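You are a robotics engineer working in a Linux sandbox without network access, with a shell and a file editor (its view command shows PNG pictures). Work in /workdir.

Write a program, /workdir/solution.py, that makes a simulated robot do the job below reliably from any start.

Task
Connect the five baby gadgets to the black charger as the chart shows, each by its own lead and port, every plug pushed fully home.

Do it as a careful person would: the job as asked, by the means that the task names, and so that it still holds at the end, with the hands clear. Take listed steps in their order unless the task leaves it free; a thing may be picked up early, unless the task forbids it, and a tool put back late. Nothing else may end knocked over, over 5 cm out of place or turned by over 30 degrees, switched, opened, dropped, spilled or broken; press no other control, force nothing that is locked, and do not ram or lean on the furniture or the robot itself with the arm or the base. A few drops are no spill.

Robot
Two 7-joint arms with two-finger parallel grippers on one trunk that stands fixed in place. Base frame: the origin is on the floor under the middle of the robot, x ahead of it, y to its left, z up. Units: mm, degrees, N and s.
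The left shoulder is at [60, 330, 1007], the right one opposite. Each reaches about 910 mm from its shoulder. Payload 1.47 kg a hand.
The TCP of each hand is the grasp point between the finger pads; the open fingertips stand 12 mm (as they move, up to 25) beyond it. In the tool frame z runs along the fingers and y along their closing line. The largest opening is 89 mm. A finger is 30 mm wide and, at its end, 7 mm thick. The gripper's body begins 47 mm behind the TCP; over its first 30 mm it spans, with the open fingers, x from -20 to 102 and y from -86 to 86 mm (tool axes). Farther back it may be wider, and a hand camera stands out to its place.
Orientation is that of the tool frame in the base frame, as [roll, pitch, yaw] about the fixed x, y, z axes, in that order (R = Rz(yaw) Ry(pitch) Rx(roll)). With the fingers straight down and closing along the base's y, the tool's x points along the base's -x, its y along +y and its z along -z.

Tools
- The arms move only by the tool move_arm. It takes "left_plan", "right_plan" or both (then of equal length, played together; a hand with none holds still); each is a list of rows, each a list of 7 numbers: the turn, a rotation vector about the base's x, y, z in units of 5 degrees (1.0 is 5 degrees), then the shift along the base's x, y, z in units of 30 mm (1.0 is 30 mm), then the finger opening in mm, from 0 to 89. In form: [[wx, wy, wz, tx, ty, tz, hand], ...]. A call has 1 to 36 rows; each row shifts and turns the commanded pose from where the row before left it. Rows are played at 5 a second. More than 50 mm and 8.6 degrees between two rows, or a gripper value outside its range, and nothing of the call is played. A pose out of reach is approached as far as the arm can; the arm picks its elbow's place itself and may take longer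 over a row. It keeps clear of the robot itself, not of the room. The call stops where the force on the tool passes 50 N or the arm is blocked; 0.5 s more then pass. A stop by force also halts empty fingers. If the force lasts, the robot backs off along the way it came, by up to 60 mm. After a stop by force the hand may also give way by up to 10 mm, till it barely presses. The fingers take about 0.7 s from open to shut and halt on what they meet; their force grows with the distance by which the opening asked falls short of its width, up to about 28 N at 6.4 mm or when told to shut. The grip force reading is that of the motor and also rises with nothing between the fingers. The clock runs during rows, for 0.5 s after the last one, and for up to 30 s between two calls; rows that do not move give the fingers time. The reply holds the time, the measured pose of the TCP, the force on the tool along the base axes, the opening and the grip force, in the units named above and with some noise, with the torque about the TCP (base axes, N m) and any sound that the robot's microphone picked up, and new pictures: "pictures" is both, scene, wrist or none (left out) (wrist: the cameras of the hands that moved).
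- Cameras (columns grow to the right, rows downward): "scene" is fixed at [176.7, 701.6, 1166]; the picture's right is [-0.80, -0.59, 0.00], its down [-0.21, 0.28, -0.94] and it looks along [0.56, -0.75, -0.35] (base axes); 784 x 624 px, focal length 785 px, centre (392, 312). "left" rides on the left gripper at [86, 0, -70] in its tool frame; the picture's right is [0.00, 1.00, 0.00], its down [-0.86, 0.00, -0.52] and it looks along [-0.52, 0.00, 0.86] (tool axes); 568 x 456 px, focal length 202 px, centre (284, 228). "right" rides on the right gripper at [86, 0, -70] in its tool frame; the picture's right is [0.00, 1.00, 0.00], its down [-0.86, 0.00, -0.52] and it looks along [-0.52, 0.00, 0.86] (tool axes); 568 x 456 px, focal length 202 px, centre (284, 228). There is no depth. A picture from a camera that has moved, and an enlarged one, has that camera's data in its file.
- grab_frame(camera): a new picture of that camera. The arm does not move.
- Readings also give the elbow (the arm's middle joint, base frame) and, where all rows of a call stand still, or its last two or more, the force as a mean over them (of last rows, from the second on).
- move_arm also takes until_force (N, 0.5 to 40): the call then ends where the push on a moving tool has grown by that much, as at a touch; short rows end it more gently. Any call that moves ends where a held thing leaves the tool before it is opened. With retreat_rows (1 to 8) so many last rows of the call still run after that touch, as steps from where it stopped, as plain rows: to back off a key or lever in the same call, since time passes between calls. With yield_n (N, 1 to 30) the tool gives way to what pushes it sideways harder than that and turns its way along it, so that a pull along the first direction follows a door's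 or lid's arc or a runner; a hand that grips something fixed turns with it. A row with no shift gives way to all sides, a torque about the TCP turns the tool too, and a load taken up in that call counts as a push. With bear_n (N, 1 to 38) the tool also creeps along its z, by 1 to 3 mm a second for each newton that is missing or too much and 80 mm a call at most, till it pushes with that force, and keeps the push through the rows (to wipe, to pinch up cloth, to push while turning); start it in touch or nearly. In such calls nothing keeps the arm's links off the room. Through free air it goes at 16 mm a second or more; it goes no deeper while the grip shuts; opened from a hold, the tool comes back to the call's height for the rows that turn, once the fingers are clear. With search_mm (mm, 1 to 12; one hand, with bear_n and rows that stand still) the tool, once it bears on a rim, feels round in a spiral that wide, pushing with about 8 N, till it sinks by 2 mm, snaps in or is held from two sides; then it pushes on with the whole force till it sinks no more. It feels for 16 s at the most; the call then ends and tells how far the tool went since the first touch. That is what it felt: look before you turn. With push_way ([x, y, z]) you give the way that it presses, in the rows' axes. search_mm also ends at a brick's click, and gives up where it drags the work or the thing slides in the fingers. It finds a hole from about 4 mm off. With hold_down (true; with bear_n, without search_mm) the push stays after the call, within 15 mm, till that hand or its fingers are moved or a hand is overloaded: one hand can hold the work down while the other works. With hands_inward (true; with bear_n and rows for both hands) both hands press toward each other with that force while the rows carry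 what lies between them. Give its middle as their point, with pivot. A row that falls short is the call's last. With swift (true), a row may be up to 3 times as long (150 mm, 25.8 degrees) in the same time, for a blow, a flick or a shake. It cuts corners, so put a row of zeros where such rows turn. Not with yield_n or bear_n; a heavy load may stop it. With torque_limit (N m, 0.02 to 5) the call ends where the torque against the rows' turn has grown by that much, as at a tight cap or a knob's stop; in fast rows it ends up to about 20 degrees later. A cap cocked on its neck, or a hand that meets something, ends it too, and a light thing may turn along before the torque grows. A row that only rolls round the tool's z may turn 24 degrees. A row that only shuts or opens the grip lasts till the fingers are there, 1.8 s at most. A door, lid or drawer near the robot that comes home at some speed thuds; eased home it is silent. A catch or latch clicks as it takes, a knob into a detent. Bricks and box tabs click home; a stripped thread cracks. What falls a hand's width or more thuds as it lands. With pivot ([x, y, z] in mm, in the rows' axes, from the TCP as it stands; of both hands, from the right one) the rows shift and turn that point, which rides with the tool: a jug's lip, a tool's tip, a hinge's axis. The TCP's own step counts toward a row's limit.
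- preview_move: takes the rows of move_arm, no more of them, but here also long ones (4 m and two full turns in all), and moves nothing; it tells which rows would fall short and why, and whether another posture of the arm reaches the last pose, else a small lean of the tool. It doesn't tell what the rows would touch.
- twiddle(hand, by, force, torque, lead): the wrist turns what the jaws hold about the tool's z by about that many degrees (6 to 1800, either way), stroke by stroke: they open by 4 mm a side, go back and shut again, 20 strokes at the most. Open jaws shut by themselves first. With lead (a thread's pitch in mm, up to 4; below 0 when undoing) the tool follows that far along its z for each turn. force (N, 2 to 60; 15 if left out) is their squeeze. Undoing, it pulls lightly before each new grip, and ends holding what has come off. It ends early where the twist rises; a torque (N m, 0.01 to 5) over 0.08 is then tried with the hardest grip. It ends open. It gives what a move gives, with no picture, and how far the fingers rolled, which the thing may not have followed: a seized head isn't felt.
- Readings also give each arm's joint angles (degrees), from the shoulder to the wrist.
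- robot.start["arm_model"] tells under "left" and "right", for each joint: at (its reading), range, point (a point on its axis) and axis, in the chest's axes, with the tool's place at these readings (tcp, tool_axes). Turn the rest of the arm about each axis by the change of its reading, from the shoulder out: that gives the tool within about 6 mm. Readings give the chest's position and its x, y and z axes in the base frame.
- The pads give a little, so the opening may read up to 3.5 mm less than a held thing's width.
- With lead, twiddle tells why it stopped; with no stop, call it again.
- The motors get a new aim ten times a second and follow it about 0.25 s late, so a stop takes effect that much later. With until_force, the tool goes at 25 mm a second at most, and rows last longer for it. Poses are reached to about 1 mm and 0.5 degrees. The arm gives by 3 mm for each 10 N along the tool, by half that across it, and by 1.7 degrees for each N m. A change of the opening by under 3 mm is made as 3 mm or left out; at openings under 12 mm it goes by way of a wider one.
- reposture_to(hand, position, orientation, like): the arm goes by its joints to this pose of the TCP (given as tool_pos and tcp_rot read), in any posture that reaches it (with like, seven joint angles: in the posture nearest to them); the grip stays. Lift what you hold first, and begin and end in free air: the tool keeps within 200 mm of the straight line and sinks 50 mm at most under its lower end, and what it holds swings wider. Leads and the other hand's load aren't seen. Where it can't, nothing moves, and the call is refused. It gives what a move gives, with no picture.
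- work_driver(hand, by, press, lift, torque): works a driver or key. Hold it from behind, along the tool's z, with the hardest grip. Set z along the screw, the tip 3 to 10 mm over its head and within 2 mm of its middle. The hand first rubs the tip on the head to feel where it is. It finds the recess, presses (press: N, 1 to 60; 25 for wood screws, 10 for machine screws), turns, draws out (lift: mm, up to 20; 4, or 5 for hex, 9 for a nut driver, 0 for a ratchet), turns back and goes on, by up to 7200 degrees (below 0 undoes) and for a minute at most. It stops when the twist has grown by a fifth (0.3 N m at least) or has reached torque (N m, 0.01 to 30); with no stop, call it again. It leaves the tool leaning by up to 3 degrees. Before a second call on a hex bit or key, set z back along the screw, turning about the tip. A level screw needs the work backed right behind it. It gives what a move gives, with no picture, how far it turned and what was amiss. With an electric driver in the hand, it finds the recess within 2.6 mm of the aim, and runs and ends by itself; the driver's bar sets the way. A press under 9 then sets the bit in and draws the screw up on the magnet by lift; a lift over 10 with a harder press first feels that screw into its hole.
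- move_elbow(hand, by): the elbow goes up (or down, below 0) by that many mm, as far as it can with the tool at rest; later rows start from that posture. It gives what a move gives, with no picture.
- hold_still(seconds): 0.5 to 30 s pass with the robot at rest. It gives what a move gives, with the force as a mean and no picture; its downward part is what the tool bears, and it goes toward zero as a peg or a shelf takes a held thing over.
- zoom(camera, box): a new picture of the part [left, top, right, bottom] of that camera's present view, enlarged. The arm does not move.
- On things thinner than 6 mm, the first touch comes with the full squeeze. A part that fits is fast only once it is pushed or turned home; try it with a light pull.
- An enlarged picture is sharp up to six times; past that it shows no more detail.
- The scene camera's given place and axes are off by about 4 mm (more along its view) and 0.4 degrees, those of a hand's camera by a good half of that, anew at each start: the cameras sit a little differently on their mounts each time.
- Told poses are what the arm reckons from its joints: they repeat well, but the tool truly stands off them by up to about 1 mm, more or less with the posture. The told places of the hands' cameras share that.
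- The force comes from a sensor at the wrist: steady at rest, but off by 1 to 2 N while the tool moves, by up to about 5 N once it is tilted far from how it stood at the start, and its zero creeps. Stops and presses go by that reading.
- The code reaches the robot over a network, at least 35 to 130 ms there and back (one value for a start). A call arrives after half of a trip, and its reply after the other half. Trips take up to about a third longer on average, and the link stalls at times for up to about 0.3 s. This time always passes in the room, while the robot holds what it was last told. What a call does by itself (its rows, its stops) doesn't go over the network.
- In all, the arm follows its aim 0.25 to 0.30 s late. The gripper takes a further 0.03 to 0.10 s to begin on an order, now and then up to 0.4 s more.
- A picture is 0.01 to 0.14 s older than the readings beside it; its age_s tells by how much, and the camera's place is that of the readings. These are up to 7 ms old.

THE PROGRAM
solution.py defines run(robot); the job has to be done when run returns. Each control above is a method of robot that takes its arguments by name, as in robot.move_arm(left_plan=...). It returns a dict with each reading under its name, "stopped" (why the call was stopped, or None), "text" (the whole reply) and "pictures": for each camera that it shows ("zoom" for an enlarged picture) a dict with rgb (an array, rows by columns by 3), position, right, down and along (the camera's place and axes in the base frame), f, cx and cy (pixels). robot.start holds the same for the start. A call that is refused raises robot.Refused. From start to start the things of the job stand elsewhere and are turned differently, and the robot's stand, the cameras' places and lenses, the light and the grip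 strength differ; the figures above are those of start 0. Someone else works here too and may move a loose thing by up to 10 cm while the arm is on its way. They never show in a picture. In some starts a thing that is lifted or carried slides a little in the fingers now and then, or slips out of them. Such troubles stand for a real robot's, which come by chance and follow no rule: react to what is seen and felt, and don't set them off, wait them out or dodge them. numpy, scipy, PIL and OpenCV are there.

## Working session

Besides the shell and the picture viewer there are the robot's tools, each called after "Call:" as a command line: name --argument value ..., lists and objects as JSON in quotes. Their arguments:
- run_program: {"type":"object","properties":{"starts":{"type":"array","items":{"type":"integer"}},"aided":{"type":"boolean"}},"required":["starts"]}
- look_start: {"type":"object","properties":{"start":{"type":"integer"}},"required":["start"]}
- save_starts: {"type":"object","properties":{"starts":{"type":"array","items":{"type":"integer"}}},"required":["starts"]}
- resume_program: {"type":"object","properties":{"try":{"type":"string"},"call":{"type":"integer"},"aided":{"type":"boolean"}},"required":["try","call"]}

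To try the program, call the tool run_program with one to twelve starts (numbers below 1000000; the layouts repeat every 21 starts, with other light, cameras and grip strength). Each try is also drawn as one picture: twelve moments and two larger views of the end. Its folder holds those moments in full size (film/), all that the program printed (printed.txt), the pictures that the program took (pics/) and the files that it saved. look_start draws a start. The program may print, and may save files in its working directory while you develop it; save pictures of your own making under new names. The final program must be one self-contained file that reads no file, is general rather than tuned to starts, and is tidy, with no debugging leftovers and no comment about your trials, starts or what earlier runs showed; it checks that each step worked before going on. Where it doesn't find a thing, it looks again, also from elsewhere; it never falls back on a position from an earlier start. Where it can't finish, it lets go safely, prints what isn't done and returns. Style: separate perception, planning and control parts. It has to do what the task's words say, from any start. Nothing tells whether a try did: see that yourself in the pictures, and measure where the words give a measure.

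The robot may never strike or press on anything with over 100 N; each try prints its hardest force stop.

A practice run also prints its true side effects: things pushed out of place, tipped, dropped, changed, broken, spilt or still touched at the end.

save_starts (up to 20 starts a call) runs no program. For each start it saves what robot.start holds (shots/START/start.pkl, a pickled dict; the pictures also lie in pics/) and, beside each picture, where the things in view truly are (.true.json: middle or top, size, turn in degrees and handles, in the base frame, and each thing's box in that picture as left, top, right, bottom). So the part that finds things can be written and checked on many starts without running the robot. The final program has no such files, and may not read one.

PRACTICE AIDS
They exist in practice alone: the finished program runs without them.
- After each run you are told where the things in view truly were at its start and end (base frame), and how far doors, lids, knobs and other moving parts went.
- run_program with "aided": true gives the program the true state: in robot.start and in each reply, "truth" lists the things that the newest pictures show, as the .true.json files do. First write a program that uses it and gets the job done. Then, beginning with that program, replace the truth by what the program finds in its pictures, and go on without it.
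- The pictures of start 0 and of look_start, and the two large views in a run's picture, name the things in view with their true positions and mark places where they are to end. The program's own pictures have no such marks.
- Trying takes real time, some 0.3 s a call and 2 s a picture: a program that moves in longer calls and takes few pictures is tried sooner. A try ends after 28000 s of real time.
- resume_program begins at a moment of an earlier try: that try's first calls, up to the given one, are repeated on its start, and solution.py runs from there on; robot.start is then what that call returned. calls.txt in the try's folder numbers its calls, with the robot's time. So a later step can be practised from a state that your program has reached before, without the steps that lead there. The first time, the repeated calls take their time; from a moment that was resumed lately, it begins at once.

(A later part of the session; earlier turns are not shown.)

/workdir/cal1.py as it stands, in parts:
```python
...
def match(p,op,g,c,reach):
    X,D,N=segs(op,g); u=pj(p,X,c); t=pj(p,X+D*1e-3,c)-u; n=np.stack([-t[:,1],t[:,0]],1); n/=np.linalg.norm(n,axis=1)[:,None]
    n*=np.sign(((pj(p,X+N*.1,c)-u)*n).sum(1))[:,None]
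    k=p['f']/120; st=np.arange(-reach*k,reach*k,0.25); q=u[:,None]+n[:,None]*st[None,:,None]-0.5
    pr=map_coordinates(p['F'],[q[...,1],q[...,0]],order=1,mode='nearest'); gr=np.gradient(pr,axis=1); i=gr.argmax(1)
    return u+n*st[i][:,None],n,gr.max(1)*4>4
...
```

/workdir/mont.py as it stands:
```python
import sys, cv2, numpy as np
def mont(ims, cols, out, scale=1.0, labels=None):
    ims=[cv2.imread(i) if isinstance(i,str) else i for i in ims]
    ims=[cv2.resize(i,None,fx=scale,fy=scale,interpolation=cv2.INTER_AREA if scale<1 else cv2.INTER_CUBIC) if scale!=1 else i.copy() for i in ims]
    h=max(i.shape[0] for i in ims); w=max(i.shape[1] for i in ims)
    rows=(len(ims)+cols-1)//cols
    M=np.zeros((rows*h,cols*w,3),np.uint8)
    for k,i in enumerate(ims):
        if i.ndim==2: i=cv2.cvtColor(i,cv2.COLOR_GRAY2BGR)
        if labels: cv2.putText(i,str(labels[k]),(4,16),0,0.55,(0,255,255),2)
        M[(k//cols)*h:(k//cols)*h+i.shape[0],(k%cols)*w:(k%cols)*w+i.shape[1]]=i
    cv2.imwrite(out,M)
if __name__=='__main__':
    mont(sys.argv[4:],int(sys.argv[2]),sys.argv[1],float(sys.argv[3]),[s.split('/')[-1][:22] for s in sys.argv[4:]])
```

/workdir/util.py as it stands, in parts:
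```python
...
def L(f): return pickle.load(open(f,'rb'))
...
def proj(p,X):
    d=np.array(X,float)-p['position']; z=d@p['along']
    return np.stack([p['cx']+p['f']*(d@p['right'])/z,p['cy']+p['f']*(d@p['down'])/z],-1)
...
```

View /workdir/v/a.png

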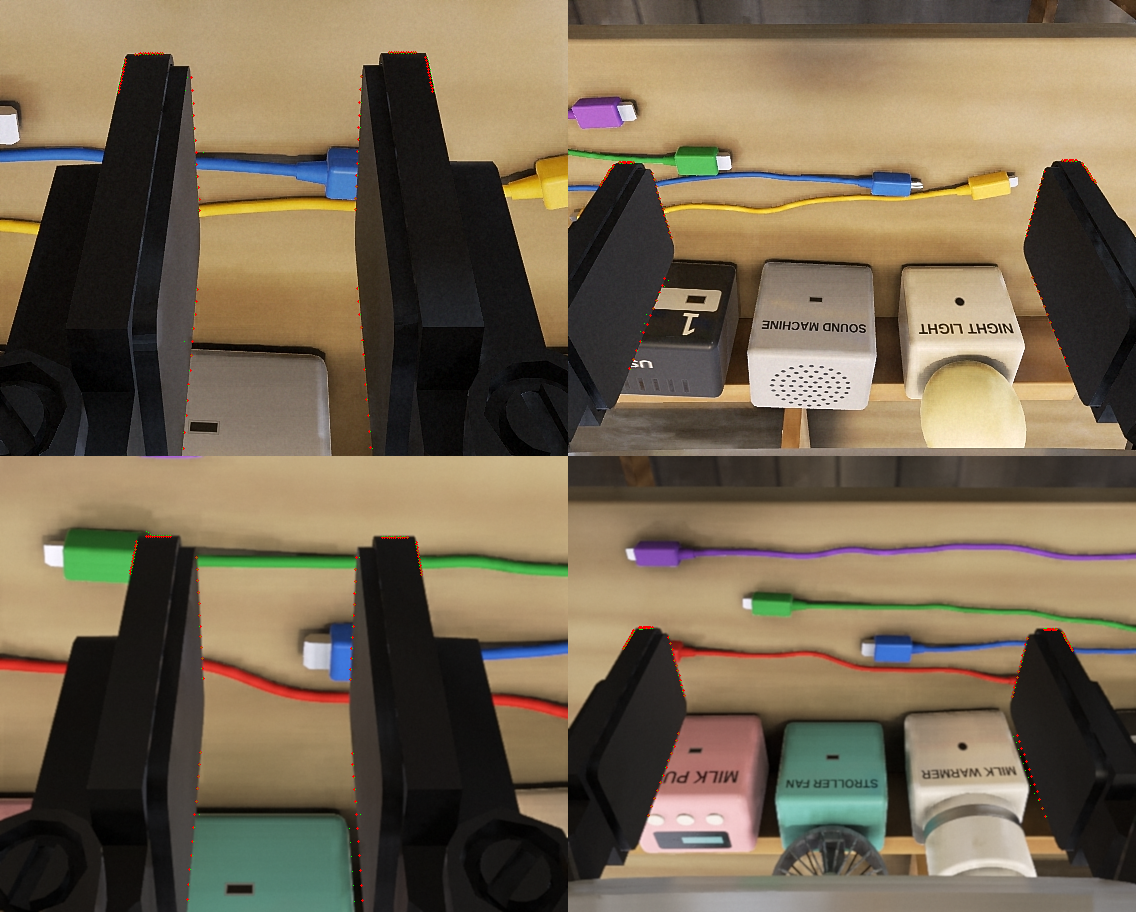

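```bash
cd /workdir; ls runs/009_start2/pics | tr '\n' ' '; cat runs/009_start2/pics/002_zoom.json 2>/dev/null; mkdir -p src; cat > src/p0_geometry.py <<'E'
"""Connects five gadgets to a charger, each by the lead and the port that the chart names.

Units are mm, degrees and N. A pose is (x, y, z, yaw, tilt, roll). In a hand's own frame x points
the way a held plug points, y along the closing line and z up the fingers; in a plug's own frame
x points to its metal tip and y across its broad side.
"""
from dataclasses import dataclass, field

import cv2
import numpy as np
from scipy.optimize import least_squares, linear_sum_assignment
from scipy.spatial.transform import Rotation


# ---------------------------------------------------------------------------------------------
# Geometry and dimensions
# ---------------------------------------------------------------------------------------------

TOOL_TO_HAND = np.diag([-1.0, 1.0, -1.0])
CAMERA_MOUNT = np.array([[0.0, 0.8563, 0.5165, -85.5],
                         [1.0, 0.0, 0.0, 0.0],
                         [0.0, 0.5165, -0.8563, 70.0],
                         [0.0, 0.0, 0.0, 1.0]])
PICTURE_SIZE = np.array([568, 456])
WIDE_OPEN = 89.0
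FINGER_REACH = 25.0
FINGER_HALF_WIDTH = 15.0
FINGER_THICKNESS = 7.0

PLUG_LENGTH = 28.0
PLUG_THICKNESS = 12.0
PLUG_WIDTH = {"large": 18.0, "small": 14.0}
PLUG_ROUNDING = 1.8
CABLE_THICKNESS = 4.0
SOCKET_HEIGHT = 38.0
PORT_PITCH = 38.0
SOCKET_SIZE = {"port": (13.0, 5.5), "flat": (9.0, 3.4), "round": (6.3, 6.3)}
TIP_LENGTH = {"port": 9.0, "flat": 6.5, "round": 10.0}


class Setback(Exception):
    """A step did not work out; the job may try it again."""


def frame(x=0.0, y=0.0, z=0.0, yaw=0.0, tilt=0.0, roll=0.0):
    matrix = np.eye(4)
    matrix[:3, :3] = Rotation.from_euler("ZXY", [yaw, roll, -tilt], degrees=True).as_matrix()
    matrix[:3, 3] = x, y, z
    return matrix


def unwrap(angle, near, period=360.0):
    return near + (angle - near + period / 2) % period - period / 2


def pose_of(matrix, near_yaw=0.0):
    yaw, roll, pitch = Rotation.from_matrix(matrix[:3, :3]).as_euler("ZXY", degrees=True)
    return np.array([*matrix[:3, 3], unwrap(yaw, near_yaw), -pitch, roll])


def shifted(pose, x=0.0, y=0.0, z=0.0, yaw=0.0, tilt=0.0, roll=0.0):
    return np.asarray(pose, float) + [x, y, z, yaw, tilt, roll]


def transform(matrix, points):
    return np.asarray(points, float) @ matrix[:3, :3].T + matrix[:3, 3]


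def unit(vectors):
    return vectors / np.linalg.norm(vectors, axis=-1, keepdims=True)


def disc(diameter):
    size = int(diameter) // 2 * 2 + 1
    return cv2.getStructuringElement(cv2.MORPH_ELLIPSE, (size, size))


E
cat > src/p1_perception.py <<'E'
# ---------------------------------------------------------------------------------------------
# Perception: pictures and outlines
# ---------------------------------------------------------------------------------------------

# Hue, half width of the hue window, least saturation.
LEAD_COLOURS = {"yellow": (46, 12, 0.62), "red": (0, 13, 0.55), "green": (116, 30, 0.30),
                "blue": (220, 18, 0.33), "purple": (282, 32, 0.28)}
# Mixes of red, green and blue that are high on a lead of that colour and low on all around it.
COLOUR_CONTRAST = {"yellow": (0.1, 0.9, -1.0), "red": (1.0, -1.0, 0.0), "green": (-0.8, 1.0, -0.2),
                   "blue": (-0.8, -0.2, 1.0), "purple": (0.2, -1.0, 0.8)}


@dataclass
class View:
    """A picture with the frames of its camera and of the hand that carries it."""
    rgb: np.ndarray
    camera: np.ndarray
    hand: np.ndarray
    focal: float
    centre: np.ndarray

    @classmethod
    def from_picture(cls, picture, correction):
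        told = np.eye(4)
        axes = np.column_stack([picture["right"], picture["down"], picture["along"]])
        told[:3, :3] = Rotation.from_matrix(axes).as_matrix()
        told[:3, 3] = picture["position"]
        hand = told @ np.linalg.inv(CAMERA_MOUNT)
        return cls(np.asarray(picture["rgb"]), hand @ correction @ CAMERA_MOUNT, hand,
                   float(picture["f"]), np.array([picture["cx"], picture["cy"]], float))

    @property
    def eye(self):
        return self.camera[:3, 3]

    def from_hand(self):
        """The same view, in the hand's own frame."""
        return View(self.rgb, np.linalg.inv(self.hand) @ self.camera, np.eye(4), self.focal, self.centre)

    def depth(self, points):
        return (np.asarray(points, float) - self.eye) @ self.camera[:3, 2]

    def project(self, points):
        local = (np.asarray(points, float) - self.eye) @ self.camera[:3, :3]
        return self.centre + self.focal * local[..., :2] / np.maximum(local[..., 2:], 1.0)

    def shows(self, points, margin=2):
        pixels = self.project(points)
        return np.all((pixels > margin) & (pixels < PICTURE_SIZE - margin), axis=-1)

    def ray(self, pixels):
        slopes = (np.asarray(pixels, float) - self.centre) / self.focal
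        return slopes @ self.camera[:3, :2].T + self.camera[:3, 2]

    def on_plane(self, pixels, axis, level):
        """Where the pixels' rays meet the plane on which the given coordinate equals level."""
        rays = self.ray(pixels)
        return self.eye + rays * ((level - self.eye[axis]) / rays[..., axis])[..., None]

    def smooth(self, sigma=0.9):
        return cv2.GaussianBlur(self.rgb.astype(np.float32), (0, 0), sigma)


def sample(image, pixels):
    spots = (pixels - 0.5).astype(np.float32)
    return cv2.remap(image, spots[..., 0], spots[..., 1], cv2.INTER_LINEAR, borderMode=cv2.BORDER_REPLICATE)


def triangulate(sightings):
    """The point nearest to the rays of (view, pixel) pairs."""
    across = [np.eye(3) - np.outer(ray, ray) for ray in (unit(v.ray(pixel)) for v, pixel in sightings)]
    return np.linalg.solve(sum(across), sum(a @ v.eye for a, (v, _) in zip(across, sightings)))


def colour_masks(rgb, leniency=1.0):
    hue, saturation, value = cv2.split(cv2.cvtColor(rgb.astype(np.float32) / 255, cv2.COLOR_RGB2HSV))
    masks = {}
    for colour, (middle, window, least) in LEAD_COLOURS.items():
        masks[colour] = ((np.abs(unwrap(hue, middle) - middle) < window) & (saturation > least * leniency)
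                         & (saturation * value > 0.2 * least * leniency))
    return masks


def colour_field(view, colour):
    """An image that steps down at the outline of a plug of that colour."""
    rgb = view.smooth(1.2)
    return rgb @ np.float32(COLOUR_CONTRAST[colour]) / (0.5 * rgb.max(axis=2) + 50)


def darkness_field(view):
    return -np.log(view.smooth(1.2).max(axis=2) + 40)


def match_edges(view, image, points, tangents, outward, reach):
    """Looks across each model edge for the image's steepest step down, within reach (mm)."""
    pixels = view.project(points)
    along = unit(view.project(points + 0.1 * tangents) - pixels)
    normals = np.stack([-along[:, 1], along[:, 0]], axis=1)
    normals *= np.sign(np.sum((view.project(points + 0.1 * outward) - pixels) * normals, axis=1))[:, None]
    scale = view.focal / view.depth(points)
    offsets = np.linspace(-reach, reach, 81)[None, :] * scale[:, None]
    profiles = sample(image, pixels[:, None] + normals[:, None] * offsets[..., None])
    drop = -np.gradient(profiles, axis=1) / (offsets[:, 1:2] - offsets[:, :1])
    best = np.argmax(drop * (1 - 0.4 * np.linspace(-1, 1, 81) ** 2), axis=1)
    rows = np.arange(len(best))
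    strength = drop[rows, best] * (view.shows(points, 4) & (best > 0) & (best < 80))
    weights = np.clip(strength / max(0.5 * np.percentile(strength, 80), 0.008) - 0.25, 0, 1)
    return pixels + normals * offsets[rows, best][:, None], normals / scale[:, None], weights


def fit_outline(edges_from, views, images, pose, spread, reaches, start=None):
    """Fits a rigid body's pose to its outline in the views, staying within about spread of pose.

    edges_from(eye) gives the body's outline as seen from there, in the body's frame. Returns the
    pose and the share of the outline that the pictures bear out.
    """
    expected = np.asarray(pose, float)
    pose = expected if start is None else start
    for reach in reaches:
        body = frame(*pose)
        matches = []
        for view, image in zip(views, images):
            points, tangents, outward = edges_from(transform(np.linalg.inv(body), view.eye))
            matches.append((view, points, *match_edges(view, image, transform(body, points),
                                                       tangents @ body[:3, :3].T, outward @ body[:3, :3].T, reach)))

        def gaps(candidate):
            moved = frame(*candidate)
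            return np.concatenate([np.sum((view.project(transform(moved, points)) - found) * normals, axis=1)
                                   for view, points, found, normals, _ in matches])

        weights = np.concatenate([match[-1] for match in matches])
        for _ in range(4):
            gap = gaps(pose)
            trust = weights / (1 + (gap / (0.2 * reach)) ** 2) / 0.4 ** 2
            slope = np.column_stack([(gaps(pose + step) - gap) / 0.01 for step in 0.01 * np.eye(6)])
            prior = 1 / np.asarray(spread, float) ** 2
            pose = pose - np.linalg.solve(slope.T @ (slope * trust[:, None]) + np.diag(prior),
                                          slope.T @ (trust * gap) + prior * (pose - expected))
    return pose, float(np.mean(np.exp(-(gaps(pose) / 0.35) ** 2) * (weights > 0.2)))


def points_along(segments, count):
    """Spreads points over (start, end, outward) segments; gives them with tangents and outward ways."""
    start, end, outward = (np.repeat(np.array(part, float), count, axis=0) for part in zip(*segments))
    share = np.tile((np.arange(count) + 0.5) / count, len(segments))[:, None]
    return start + share * (end - start), unit(end - start), outward


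def finger_outline(opening):
    """The edges that the two wide open fingers show to their own camera."""
    segments = []
    for side in (1, -1):
        pad, end = side * opening / 2, -10.4
        back = pad + side * FINGER_THICKNESS
        segments += [((-15, pad + 3 * side, end), (-15, pad + 6 * side, end), (0, 0, -1)),
                     ((-15, back, end + 7), (-15, back, end + 1), (0, side, 0)),
                     ((10, pad, end - 1), (-11, pad, end - 1), (0, -side, 0)),
                     ((15.4, pad, end + 28), (15.4, pad, end + 7), (0, -side, 0))]
    return lambda eye: points_along(segments, 12)


def plug_outline(size):
    """The outline of a plug's body, a box with rounded edges."""
    half = np.array([PLUG_LENGTH, PLUG_WIDTH[size], PLUG_THICKNESS]) / 2 - PLUG_ROUNDING

    def edges_from(eye):
        segments = []
        for axis, run in enumerate(np.eye(3)):
            first, second = np.eye(3)[[(axis + 1) % 3, (axis + 2) % 3]]
            for a, b in ((first, second), (first, -second), (-first, second), (-first, -second)):
                middle = (a + b) * half
                for normal in unit(np.cross(run, middle - eye)) * np.array([[1], [-1]]):
                    if normal @ a >= 0 and normal @ b >= 0:
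                        centre = middle + PLUG_ROUNDING * normal
                        segments.append((centre - run * half, centre + run * half, normal))
        return points_along(segments, 16)
    return edges_from


def socket_outline(kind):
    """The rim of a socket's opening, in a frame whose x runs into it."""
    wide, high = np.array(SOCKET_SIZE[kind]) / 2
    if kind == "round":
        turn = np.radians(np.arange(0, 361, 30))
        corners = np.column_stack([0 * turn, wide * np.cos(turn), high * np.sin(turn)])
    else:
        corners = np.array([(0, wide, high), (0, -wide, high), (0, -wide, -high), (0, wide, -high), (0, wide, high)])
    segments = [(a, b, unit(a + b)) for a, b in zip(corners, corners[1:])]
    return lambda eye: points_along(segments, 48 // len(segments))


def camera_correction(view, opening):
    """How a hand's camera sits off its told place, from the fingers in its picture; None if unclear."""
    view = view.from_hand()
    image = darkness_field(view)
    fits = [fit_outline(finger_outline(opening), [view], [image], np.zeros(6), (4, 3, 4, 0.2, 0.05, 0.2),
                        (3, 2, 1, 0.8), start=np.array([0, 0, height, 0, 0, 0.0])) for height in (-3, 0, 3)]
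    pose, support = max(fits, key=lambda fit: fit[1])
    return np.linalg.inv(frame(*pose)) if support > 0.55 else None


E
cat > t.py <<'E'
from util import L,glob,bgr,mont
exec(open('src/p0_geometry.py').read()+open('src/p1_perception.py').read())
import time
np.set_printoptions(suppress=True,linewidth=150,precision=2)
for s in (2,4,5,7,8,13,14,18):
    for h in ('left','right'):
        p=L(glob.glob(f'runs/009_start{s}/*{h}cal89.pkl')[0]); v=View.from_picture(p,np.eye(4)); t=time.time()
        c=camera_correction(v,p['reading'][h+'_grip_width'])
        print(s,h,None if c is None else np.r_[(c@CAMERA_MOUNT-CAMERA_MOUNT)[:3,3],pose_of(c)[3:]],round(time.time()-t,2))
st=L('shots/0/start.pkl')
for h in ('left','right'):
    c=camera_correction(View.from_picture(st['pictures'][h],np.eye(4)),88.8); print(h,None if c is None else np.r_[(c@CAMERA_MOUNT-CAMERA_MOUNT)[:3,3],pose_of(c)[3:]])
E
python t.py
```

```text
000_left.json 000_left.png 000_right.json 000_right.png 000_scene.json 000_scene.png 002_zoom.json 002_zoom.png 003_zoom.json 003_zoom.png 005_zoom.json 005_zoom.png 006_zoom.json 006_zoom.png 009_left.json 009_left.png 010_right.json 010_right.png 012_zoom.json 012_zoom.png 013_zoom.json 013_zoom.png 016_zoom.json 016_zoom.png 017_zoom.json 017_zoom.png 019_zoom.json 019_zoom.png 020_zoom.json 020_zoom.png 022_left.json 022_left.png 023_zoom.json 023_zoom.png {"position": [354.4, 229.6, 1000.2], "right": [0.001, 1.0, 0.0019], "down": [0.8567, -0.0019, 0.5158], "along": [0.5158, 0.0012, -0.8567], "f": 463.2, "cx": 284.0, "cy": 87.1, "age_s": 0.028}2 left [ 3.49  0.77 -1.6  -0.14 -0.    0.15] 0.04
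2 right [ 0.83 -0.76 -1.85  0.09 -0.   -0.11] 0.03
4 left [ 1.02 -1.54  3.4   0.08 -0.   -0.07] 0.03
4 right [-2.4   3.03 -0.54  0.14 -0.   -0.16] 0.03
5 left [ 3.78 -1.51 -2.87  0.03 -0.   -0.03] 0.04
5 right [ 1.63  1.03 -4.5  -0.11 -0.    0.09] 0.04
7 left [-0.87 -1.78 -1.74 -0.04 -0.    0.06] 0.03
7 right [ 4.17 -0.02 -1.83 -0.02 -0.    0.01] 0.04
8 left [-0.82 -0.42  2.93 -0.   -0.    0.  ] 0.04
8 right [-3.66 -0.21  0.34  0.04 -0.   -0.06] 0.03
13 left [-0.09  0.75  0.35  0.01 -0.   -0.02] 0.03
13 right [-5.05  1.04  4.54  0.02 -0.   -0.04] 0.04
14 left [ 2.04 -1.15  2.59  0.05 -0.   -0.04] 0.03
14 right [ 0.85  2.31 -1.06 -0.   -0.    0.  ] 0.03
18 left [ 1.92  0.54 -4.04  0.04 -0.   -0.04] 0.03
18 right [-1.96 -2.36  3.85  0.01 -0.   -0.04] 0.03
left [ 1.93  1.52 -2.98  0.03 -0.   -0.03]
right [ 2.08  0.25 -0.4   0.14 -0.   -0.13]
```

```bash
cd /workdir; cat > src/p2_scene.py <<'E'
# ---------------------------------------------------------------------------------------------
# Perception: leads and plugs
# ---------------------------------------------------------------------------------------------

@dataclass
class Sighting:
    """A plug as it lies on the table."""
    colour: str
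    pose: np.ndarray
    breadth: float
    size: str = "large"


class TableMap:
    """Where each lead lies, from above, at one cell a millimetre."""

    def __init__(self, views, table, low, high):
        self.table = table
        self.origin = np.array(low, float)
        xs, ys = np.meshgrid(np.arange(low[0], high[0]), np.arange(low[1], high[1]), indexing="ij")
        points = np.stack([xs, ys, np.full(xs.shape, table + 5.0)], axis=-1)
        distance = np.array([np.where(view.shows(points), view.depth(points) / view.focal
                                      * np.linalg.norm(points - view.eye, axis=-1), np.inf) for view in views])
        self.views, self.source = views, distance.argmin(axis=0)
        self.rgb = np.zeros((*xs.shape, 3), np.float32)
        for index, view in enumerate(views):
            part = (self.source == index) & np.isfinite(distance[index])
            self.rgb[part] = sample(view.smooth(max(0.6, 0.4 * view.focal / (view.eye[2] - table))),
                                    view.project(points))[part]
        self.masks = colour_masks(self.rgb)
        for colour, mask in self.masks.items():
            _, labels, stats, _ = cv2.connectedComponentsWithStats(mask.astype(np.uint8))
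            self.masks[colour] = mask & (stats[:, cv2.CC_STAT_AREA] > 20)[labels]

    def points(self, colour):
        return np.argwhere(self.masks[colour]) + self.origin

    def cover(self, mask, centre, yaw, along, across):
        """The share of a rectangle, given in axes at centre turned by yaw, that the mask covers."""
        u, v = np.meshgrid(np.arange(*along), np.arange(*across))
        cells = transform(frame(*centre, 0, yaw), np.stack([u, v, 0 * u], axis=-1))[..., :2] - self.origin
        return float(cv2.remap(mask.astype(np.float32), cells[..., 1].astype(np.float32),
                               cells[..., 0].astype(np.float32), cv2.INTER_LINEAR).mean())

    def plugs(self, colour):
        """Every plug of that colour: a stout patch with a cable at one end."""
        mask = self.masks[colour]
        others = np.any([m for c, m in self.masks.items() if c != colour], axis=0)
        bridged = cv2.morphologyEx(mask.astype(np.uint8), cv2.MORPH_CLOSE, disc(15)) > 0
        solid = cv2.morphologyEx((mask | (bridged & others)).astype(np.uint8), cv2.MORPH_CLOSE, disc(3))
        for contour in cv2.findContours(solid, cv2.RETR_CCOMP, cv2.CHAIN_APPROX_SIMPLE)[0]:
            if cv2.contourArea(contour) < 450:
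                cv2.drawContours(solid, [contour], -1, 1, -1)
        count, labels, stats, _ = cv2.connectedComponentsWithStats(cv2.morphologyEx(solid, cv2.MORPH_OPEN, disc(11)))
        found = []
        for label in range(1, count):
            if not 200 < stats[label, cv2.CC_STAT_AREA] < 1300:
                continue
            cells = np.argwhere(labels == label)
            spread, axes = np.linalg.eigh(np.cov(cells.T))
            centre = cells.mean(axis=0) + self.origin
            yaw = np.degrees(np.arctan2(axes[1, 1], axes[0, 1]))
            half = np.sqrt(3 * spread[1])
            if self.cover(solid, centre, yaw, (half + 4, half + 22), (-7, 8)) > \
                    self.cover(solid, centre, yaw, (-half - 22, -half - 4), (-7, 8)):
                yaw += 180
            pose = np.array([*centre, self.table + PLUG_THICKNESS / 2, unwrap(yaw, 0), 0, 0])
            found.append(Sighting(colour, pose, np.sqrt(12 * spread[0])))
        return found


def table_height(left, right):
    """The level at which the leads in two pictures, taken side by side, fall on one another."""
    masks = [colour_masks(view.smooth(0.6)) for view in (left, right)]
    levels = np.arange(right.eye[2] - 520, right.eye[2] - 200)
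    agreement = np.zeros(len(levels))
    for colour in LEAD_COLOURS:
        stout = [cv2.GaussianBlur(mask[colour].astype(np.float32), (0, 0), 2.0) ** 2 for mask in masks]
        rows, columns = np.nonzero(stout[0] > 0.1)
        pixels = np.column_stack([columns, rows])[None] + 0.5
        for index, level in enumerate(levels if len(rows) else ()):
            points = left.on_plane(pixels, 2, level)
            agreement[index] += np.sum(stout[0][rows, columns] * right.shows(points)
                                       * sample(stout[1], right.project(points)))
    return levels[agreement.argmax()] - PLUG_THICKNESS / 2 if agreement.max() > 20 else None


def fit_lying_plug(views, sighting, sizes):
    """The exact pose and size of a plug near the sighting, lying flat or on its side."""
    images = [colour_field(view, sighting.colour) for view in views]
    table = sighting.pose[2] - PLUG_THICKNESS / 2
    fits = []
    for size in sizes:
        for roll, height in ((0, PLUG_THICKNESS), (90, PLUG_WIDTH[size])):
            x, y, _, yaw, _, _ = sighting.pose
            turned = turned_outline(plug_outline(size), roll)
            pose, support = fit_outline(turned, views, images, (x, y, table + height / 2, yaw, 0, 0),
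                                        (8, 8, 1.5, 15, 3, 6), (5, 3, 2, 1.2, 0.8))
            fits.append((support, size, roll, pose))
    return sorted(fits, key=lambda fit: -fit[0])


def turned_outline(edges_from, roll):
    turn = frame(roll=roll)[:3, :3]
    return lambda eye: [part @ turn.T for part in edges_from(eye @ turn)]


# ---------------------------------------------------------------------------------------------
# Perception: sockets, labels and the chart
# ---------------------------------------------------------------------------------------------

@dataclass
class Socket:
    position: np.ndarray
    kind: str
    label: np.ndarray = None


def dark_spots(view, table):
    """Small dark patches on a plain ground that would be the size of a socket at its height."""
    value = view.smooth(0.7).max(axis=2)
    scale = view.focal / (view.eye[2] - table) / 1.25
    ground = cv2.morphologyEx(value, cv2.MORPH_CLOSE, np.ones((int(11 * scale) | 1,) * 2, np.uint8))
    darkness = 1 - value / np.maximum(ground, 1)
    dark = ((darkness > 0.4) & (ground > 50)).astype(np.uint8)
    count, labels, stats, centres = cv2.connectedComponentsWithStats(dark)
    spots = []
    for label in range(1, count):
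        left, top, wide, high, area = stats[label]
        point = view.on_plane(centres[label] + 0.5, 2, table + SOCKET_HEIGHT)
        scale = view.focal / max(view.depth(point), 1)
        rim = int(2.5 * scale) + 2
        if min(left, top) < rim or left + wide + rim > value.shape[1] or top + high + rim > value.shape[0]:
            continue
        if not (4.5 < wide / scale < 17 and 1.2 < high / scale < 10 and area > 0.5 * wide * high):
            continue
        box = np.s_[top - rim:top + high + rim, left - rim:left + wide + rim]
        own = (labels[box] == label).astype(np.uint8)
        ring = cv2.dilate(own, disc(2 * rim)) > cv2.dilate(own, disc(rim))
        if np.mean(darkness[box][ring] > 0.3) < 0.04:
            spots.append((centres[label] + 0.5, point, wide / scale, high / scale))
    return spots


def find_sockets(views, table):
    """The sockets that two or more of the views agree on, from the robot's left to its right."""
    spots = [(view, *spot) for view in views for spot in dark_spots(view, table)]
    sockets = []
    while spots:
        near = [np.linalg.norm(spot[2] - spots[0][2]) < 10 for spot in spots]
        group = [spot for spot, close in zip(spots, near) if close]
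        spots = [spot for spot, close in zip(spots, near) if not close]
        if np.ptp([spot[0].eye[1] for spot in group]) < 50:
            continue
        position = triangulate([spot[:2] for spot in group])
        if abs(position[2] - table - SOCKET_HEIGHT) > 7:
            continue
        view, _, _, wide, high = min(group, key=lambda spot: abs(spot[0].eye[1] - position[1]))
        kind = "round" if wide < 1.65 * high else "port" if wide > 11.3 else "flat"
        sockets.append(Socket(position, kind, face_text(view, position)))
    return sorted(sockets, key=lambda socket: -socket.position[1])


def word_image(picture):
    """The line of dark writing in a picture, cropped and brought to a standard size."""
    grey = picture.max(axis=2)
    ground = cv2.morphologyEx(grey, cv2.MORPH_CLOSE, np.ones((15, 15), np.uint8))
    ink = 1 - grey / np.maximum(ground, 1)
    strokes = np.abs(np.diff(ink, axis=1)).sum(axis=1)
    rows = np.flatnonzero(strokes > 0.45 * strokes.max())
    if len(rows) < 3:
        return np.zeros((16, 128), np.float32)
    line = ink[rows[0]:rows[-1] + 1]
    columns = np.flatnonzero(line.max(axis=0) > 0.55 * np.percentile(line.max(axis=0), 80))
    word = cv2.resize(line[:, columns[0]:columns[-1] + 1], (128, 16), interpolation=cv2.INTER_AREA)
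    word = cv2.GaussianBlur(word, (0, 0), 1.0)
    return (word - word.mean()) / (word.std() + 1e-6)


def face_text(view, position):
    """The name printed over a socket."""
    across, up = np.meshgrid(np.arange(41, -41, -0.3), np.arange(31, 12, -0.3))
    points = position + np.stack([0 * up, across, up], axis=-1)
    return word_image(sample(view.smooth(0.5), view.project(points)))


def word_likeness(first, second):
    """How well two words match, each eighth of them being free to shift a little."""
    padded = np.pad(second, ((0, 0), (3, 3)), mode="edge")
    return np.mean([cv2.matchTemplate(padded[:, start:start + 22], first[:, start:start + 16],
                                      cv2.TM_CCOEFF_NORMED).max() for start in range(0, 128, 16)])


def read_chart(view):
    """The chart's rows from the top: each lead's colour and its gadget's name. None if unclear."""
    rgb = view.smooth(0.6)
    value = rgb.max(axis=2)
    paper = (value - rgb.min(axis=2) < 0.33 * value) & (value > 0.55 * np.percentile(value, 90))
    bars = []
    for colour, mask in colour_masks(rgb, 0.85).items():
        count, labels, stats, _ = cv2.connectedComponentsWithStats(mask.astype(np.uint8))
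        best = None
        for label in np.flatnonzero((stats[:, 2] > 50) & (stats[:, 2] > 4 * stats[:, 3])):
            own = (labels == label).astype(np.uint8)
            ring = cv2.dilate(own, disc(9)) > cv2.dilate(own, disc(5))
            if label and paper[ring].mean() > 0.55 and (best is None or stats[label, 4] > stats[best, 4]):
                best = label
        if best is None:
            return None
        pixels = np.argwhere(labels == best)[:, ::-1] + 0.5
        first, last = pixels[:, 0].min(), pixels[:, 0].max()
        ends = [(end, pixels[np.abs(pixels[:, 0] - end) < 0.08 * (last - first), 1].mean()) for end in (last, first)]
        bars.append((colour, ends))
    # The hand cameras ride upside down, so the chart's top row is the picture's lowest.
    bars.sort(key=lambda bar: -bar[1][0][1])
    flat = np.float32([(end, 0.27 * row) for row in range(len(bars)) for end in (0, 1)])
    seen = np.float32([end for _, ends in bars for end in ends])
    homography, _ = cv2.findHomography(flat, seen)
    if homography is None or np.abs(cv2.perspectiveTransform(flat[None], homography) - seen).max() > 4:
        return None
    rows = []
    for row, (colour, _) in enumerate(bars):
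        patch = np.stack(np.meshgrid(np.arange(1.03, 2.09, 0.004), 0.27 * row + np.arange(-0.15, 0.06, 0.004)), -1)
        rows.append((colour, word_image(sample(rgb, cv2.perspectiveTransform(patch, homography)))))
    return rows


E
cat > dev.py <<'E'
from util import L,glob,bgr,mont
import json,time,pickle
import sys
for _f in sorted(glob.glob('src/p[0-9]*.py')): exec(compile(open(_f).read(),_f,'exec'))
np.set_printoptions(suppress=True,linewidth=170,precision=2)
def truth(s):
    T={}
    for f in glob.glob(f'shots/{s%21}/pics/*.true.json'):
        for t in json.load(open(f))['things']: T[t['name']]=t
    return T
PAL=dict(red=(0,0,255),yellow=(0,255,255),green=(0,255,0),blue=(255,80,0),purple=(255,0,255))
def drawmap(m,k=1):
    a=np.ascontiguousarray(m.rgb[...,::-1].astype(np.uint8)); b=np.zeros_like(a)
    for c in PAL: b[m.masks[c]]=PAL[c]
    b=cv2.resize(b,None,fx=k,fy=k,interpolation=0); a=cv2.resize(a,None,fx=k,fy=k)
    for c in PAL:
        for s in m.plugs(c):
            u=(s.pose[:2]-m.origin)[::-1]*k; d=np.array([np.sin(np.radians(s.pose[3])),np.cos(np.radians(s.pose[3]))])*25*k
            cv2.arrowedLine(b,tuple(u.astype(int)),tuple((u+d).astype(int)),(255,255,255),1)
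    return a[::-1,::-1].copy(),b[::-1,::-1].copy()
E
cat > t.py <<'E'
exec(open('dev.py').read())
ims=[];W=[]
for s in (2,4,5,7,8,13,14,18):
    C={}
    for h in ('left','right'):
        p=L(glob.glob(f'runs/009_start{s}/*{h}cal89.pkl')[0]); C[h]=camera_correction(View.from_picture(p,np.eye(4)),p['reading'][h+'_grip_width'])
    V=lambda n,h:[View.from_picture(L(f),C[h]) for f in sorted(glob.glob(f'runs/009_start{s}/*{n}.pkl'))]
    sv=V('leftsurvey','left')+V('rightsurvey','right')
    t=time.time(); print(s,'table',table_height(*sv),round(time.time()-t,2),end=' ')
    rows=V('leftrow','left')+V('rightrow','right')
    so=find_sockets(rows,740); print([(k.kind[0],*k.position.round(1).tolist()) for k in so])
    face=738 if s==7 else 688
    m=TableMap(sv,740,(470,-480),(face-20,480)); ims+=drawmap(m); T=truth(s)
    o=[]
    for c in PAL:
        for g in m.plugs(c):
            n=min([n for n in T if c+' plug' in n],key=lambda n:np.linalg.norm(T[n]['centre'][:2]-g.pose[:2]))
            o.append('%s%s %.0f,%.0f %.0f w%.0f'%(n[0],c[0],*(g.pose[:2]-T[n]['centre'][:2]),unwrap(g.pose[3]-T[n]['yaw']-90,0),g.breadth))
    print('   ',' | '.join(o))
    ch=read_chart(V('_chart','left')[0])
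    if ch:
        g=[k for k in so if k.kind!='port']
        print([c for c,_ in ch]); print(np.array([[word_likeness(w,k.label) for k in g] for _,w in ch]))
        W+=[np.clip(128-50*np.vstack(ws),0,255).astype(np.uint8) for ws in ([w for _,w in ch],[k.label for k in g])]
mont(ims,2,'v/a.png'); mont(W,4,'v/b.png',2)
E
python t.py
```

```text
2 table 741.4521704692722 0.26 [('r', 688.0, 313.9, 776.4), ('f', 684.0, 201.9, 776.5), ('p', 682.9, 109.4, 776.5), ('p', 679.5, 71.5, 777.0), ('p', 675.8, 33.7, 777.1), ('p', 672.8, -4.1, 776.8), ('p', 669.4, -42.0, 776.7), ('r', 688.4, -134.7, 776.7), ('f', 687.9, -243.5, 777.0), ('f', 687.6, -355.3, 777.0)]
    sr 1,1 2 w15 | lr 1,-1 -2 w17 | sy 0,-4 -3 w14 | ly 0,2 5 w21 | sg 0,-1 1 w14 | lg -0,-2 -1 w17 | sb -0,-2 1 w14 | lb 0,1 0 w17 | lp -0,-3 3 w16 | sp 0,-1 -0 w13
4 table 739.6993349959907 0.24 [('r', 679.1, 310.7, 777.1), ('f', 687.9, 201.2, 776.9), ('p', 680.7, 104.1, 776.9), ('p', 679.0, 66.1, 777.4), ('p', 676.9, 28.3, 777.3), ('p', 674.4, -9.6, 777.5), ('p', 672.5, -47.4, 777.4), ('r', 673.6, -141.6, 778.0), ('f', 689.6, -243.4, 777.5), ('f', 677.0, -353.0, 776.9)]
    sr 2,2 2 w15 | lr 2,0 -3 w18 | sy 1,-2 -3 w17 | ly 0,2 3 w21 | lg 1,-2 -0 w18 | sg 2,-1 2 w15 | lb 3,0 -1 w18 | sb 0,-2 -0 w15 | lp 1,-2 4 w18 | sp 2,-0 -1 w14
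['yellow', 'blue', 'green', 'red', 'purple']
[[0.19 0.93 0.24 0.35 0.27]
 [0.54 0.24 0.3  0.21 0.24]
 [0.3  0.26 0.29 0.53 0.23]
 [0.22 0.23 0.49 0.1  0.11]
 [0.4  0.28 0.25 0.42 0.82]]
5 table 738.9129307767867 0.3 [('r', 687.7, 372.7, 776.4), ('f', 671.3, 261.4, 776.3), ('p', 682.0, 158.7, 776.6), ('p', 680.8, 120.8, 776.5), ('p', 679.7, 82.7, 776.3), ('p', 678.0, 44.5, 776.4), ('p', 676.9, 6.6, 776.3), ('r', 687.9, -84.7, 776.5), ('f', 687.5, -193.7, 776.8), ('f', 675.2, -307.7, 777.3)]
    sr -1,-0 2 w13 | lr 1,-0 2 w16 | sy -0,-1 -2 w15 | ly -0,1 2 w20 | sg 1,0 84 w12 | lg 1,-1 -66 w13 | lb 0,2 -1 w15 | sb -0,-0 -1 w14 | sp -0,-1 -1 w14 | lp -1,-2 -2 w17
['yellow', 'blue', 'green', 'red', 'purple']
[[0.31 0.91 0.23 0.29 0.26]
 [0.51 0.23 0.22 0.34 0.24]
 [0.15 0.24 0.3  0.58 0.25]
 [0.36 0.24 0.41 0.21 0.16]
 [0.32 0.29 0.39 0.22 0.8 ]]
7 table 738.69055823587 0.22 [('r', 712.0, 321.4, 777.7), ('f', 723.5, 190.2, 777.8), ('p', 725.2, 104.8, 777.0), ('p', 723.1, 66.8, 777.0), ('p', 721.3, 28.8, 776.8), ('p', 718.8, -9.3, 776.9), ('p', 716.1, -47.2, 777.2), ('r', 714.1, -145.6, 777.0), ('f', 739.7, -245.1, 777.4), ('f', 734.5, -357.3, 777.3)]
    sr 3,-0 3 w15 | lr 3,-2 -4 w17 | sy 2,-5 -7 w17 | ly -8,97 170 w10 | ly -8,135 -175 w10 | ly 0,8 4 w22 | lg 1,-2 1 w16 | sg 3,-2 1 w13 | sb 1,-2 -2 w14 | lb 3,-1 -3 w17 | lp 1,-3 1 w16 | sp 2,-3 1 w13
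8 table 739.7501933163205 0.25 [('r', 662.7, 314.1, 777.5), ('f', 671.2, 203.5, 775.7), ('p', 683.8, 106.3, 776.4), ('p', 683.7, 68.1, 775.4), ('p', 681.9, 29.8, 775.7), ('p', 679.6, -8.3, 776.2), ('p', 678.2, -46.3, 776.0), ('r', 667.6, -140.5, 776.7), ('f', 676.7, -244.2, 777.2), ('f', 675.8, -366.3, 777.4)]
    sr 1,0 2 w15 | lr 1,-1 -2 w18 | ly 0,5 5 w21 | sy 1,-3 -4 w18 | sg -0,-1 1 w14 | lg 0,-1 -0 w19 | sb 0,-0 -0 w14 | lb 1,1 2 w18 | lp -0,-2 1 w18 | sp 0,-1 -0 w14
['yellow', 'blue', 'green', 'red', 'purple']
[[0.19 0.57 0.27 0.37 0.22]
 [0.43 0.21 0.34 0.21 0.12]
 [0.24 0.23 0.27 0.5  0.2 ]
 [0.23 0.25 0.49 0.15 0.17]
 [0.44 0.27 0.28 0.45 0.36]]
13 table 738.9936643972521 0.24 [('r', 674.2, 323.4, 776.9), ('f', 688.7, 201.9, 777.0), ('p', 667.6, 109.9, 776.8), ('p', 671.8, 71.5, 775.7), ('r', 727.9, 59.0, 781.0), ('p', 674.1, 33.5, 775.7), ('p', 676.3, -4.9, 775.7), ('p', 678.2, -42.8, 776.0), ('r', 674.5, -142.6, 777.0), ('f', 687.7, -245.0, 777.2), ('f', 678.2, -352.8, 777.5)]
    sr 0,0 2 w15 | lr 1,-3 -2 w18 | sy 1,-2 -1 w13 | ly 0,0 4 w19 | sg -0,-2 1 w14 | lg 1,-3 2 w21 | lb 0,-1 0 w18 | sb 1,-2 1 w15 | sp -0,-1 -1 w14 | lp 0,-2 0 w18
14 table 740.2360992890642 0.29 [('r', 665.2, 404.4, 777.5), ('f', 677.2, 299.1, 776.9), ('p', 679.6, 209.6, 776.7), ('p', 679.9, 171.6, 776.6), ('p', 680.5, 133.5, 776.3), ('p', 681.5, 95.1, 775.8), ('p', 681.9, 57.1, 775.6), ('r', 666.4, -29.2, 775.9), ('f', 650.5, -143.3, 776.6), ('f', 688.9, -255.3, 776.4)]
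    lr 1,-2 -0 w17 | sr 1,1 1 w15 | sy -0,-3 -0 w15 | ly 0,3 2 w21 | lg -0,-1 0 w17 | sg 1,0 0 w13 | sb -0,0 0 w13 | lb 1,3 2 w17 | sp -0,-1 -0 w14 | lp -1,-2 3 w17
['yellow', 'blue', 'green', 'red', 'purple']
[[0.24 0.94 0.3  0.38 0.34]
 [0.52 0.27 0.2  0.2  0.28]
 [0.27 0.22 0.25 0.49 0.25]
 [0.25 0.23 0.26 0.18 0.21]
 [0.26 0.3  0.27 0.43 0.95]]
18 table 738.8823943897037 0.25 [('r', 674.0, 314.0, 777.3), ('f', 688.9, 203.4, 776.2), ('p', 689.2, 108.9, 775.8), ('p', 688.1, 71.1, 777.0), ('p', 688.3, 33.1, 776.7), ('p', 688.4, -5.0, 776.7), ('p', 688.5, -42.9, 776.8), ('r', 676.5, -124.7, 777.0), ('f', 666.2, -238.1, 777.3), ('f', 681.1, -360.3, 777.1)]
    sr 2,2 2 w14 | lr 0,1 -1 w18 | ly 2,3 4 w21 | sy 1,-1 -2 w16 | lg 1,-2 0 w18 | sg 2,0 1 w15 | lb 2,2 0 w17 | sb 1,-1 -1 w15 | lp 0,-2 3 w17 | sp 1,1 -1 w14
['yellow', 'blue', 'green', 'red', 'purple']
[[0.17 0.91 0.26 0.34 0.2 ]
 [0.47 0.26 0.28 0.21 0.16]
 [0.26 0.27 0.23 0.55 0.22]
 [0.26 0.27 0.38 0.12 0.09]
 [0.43 0.3  0.25 0.44 0.6 ]]
```

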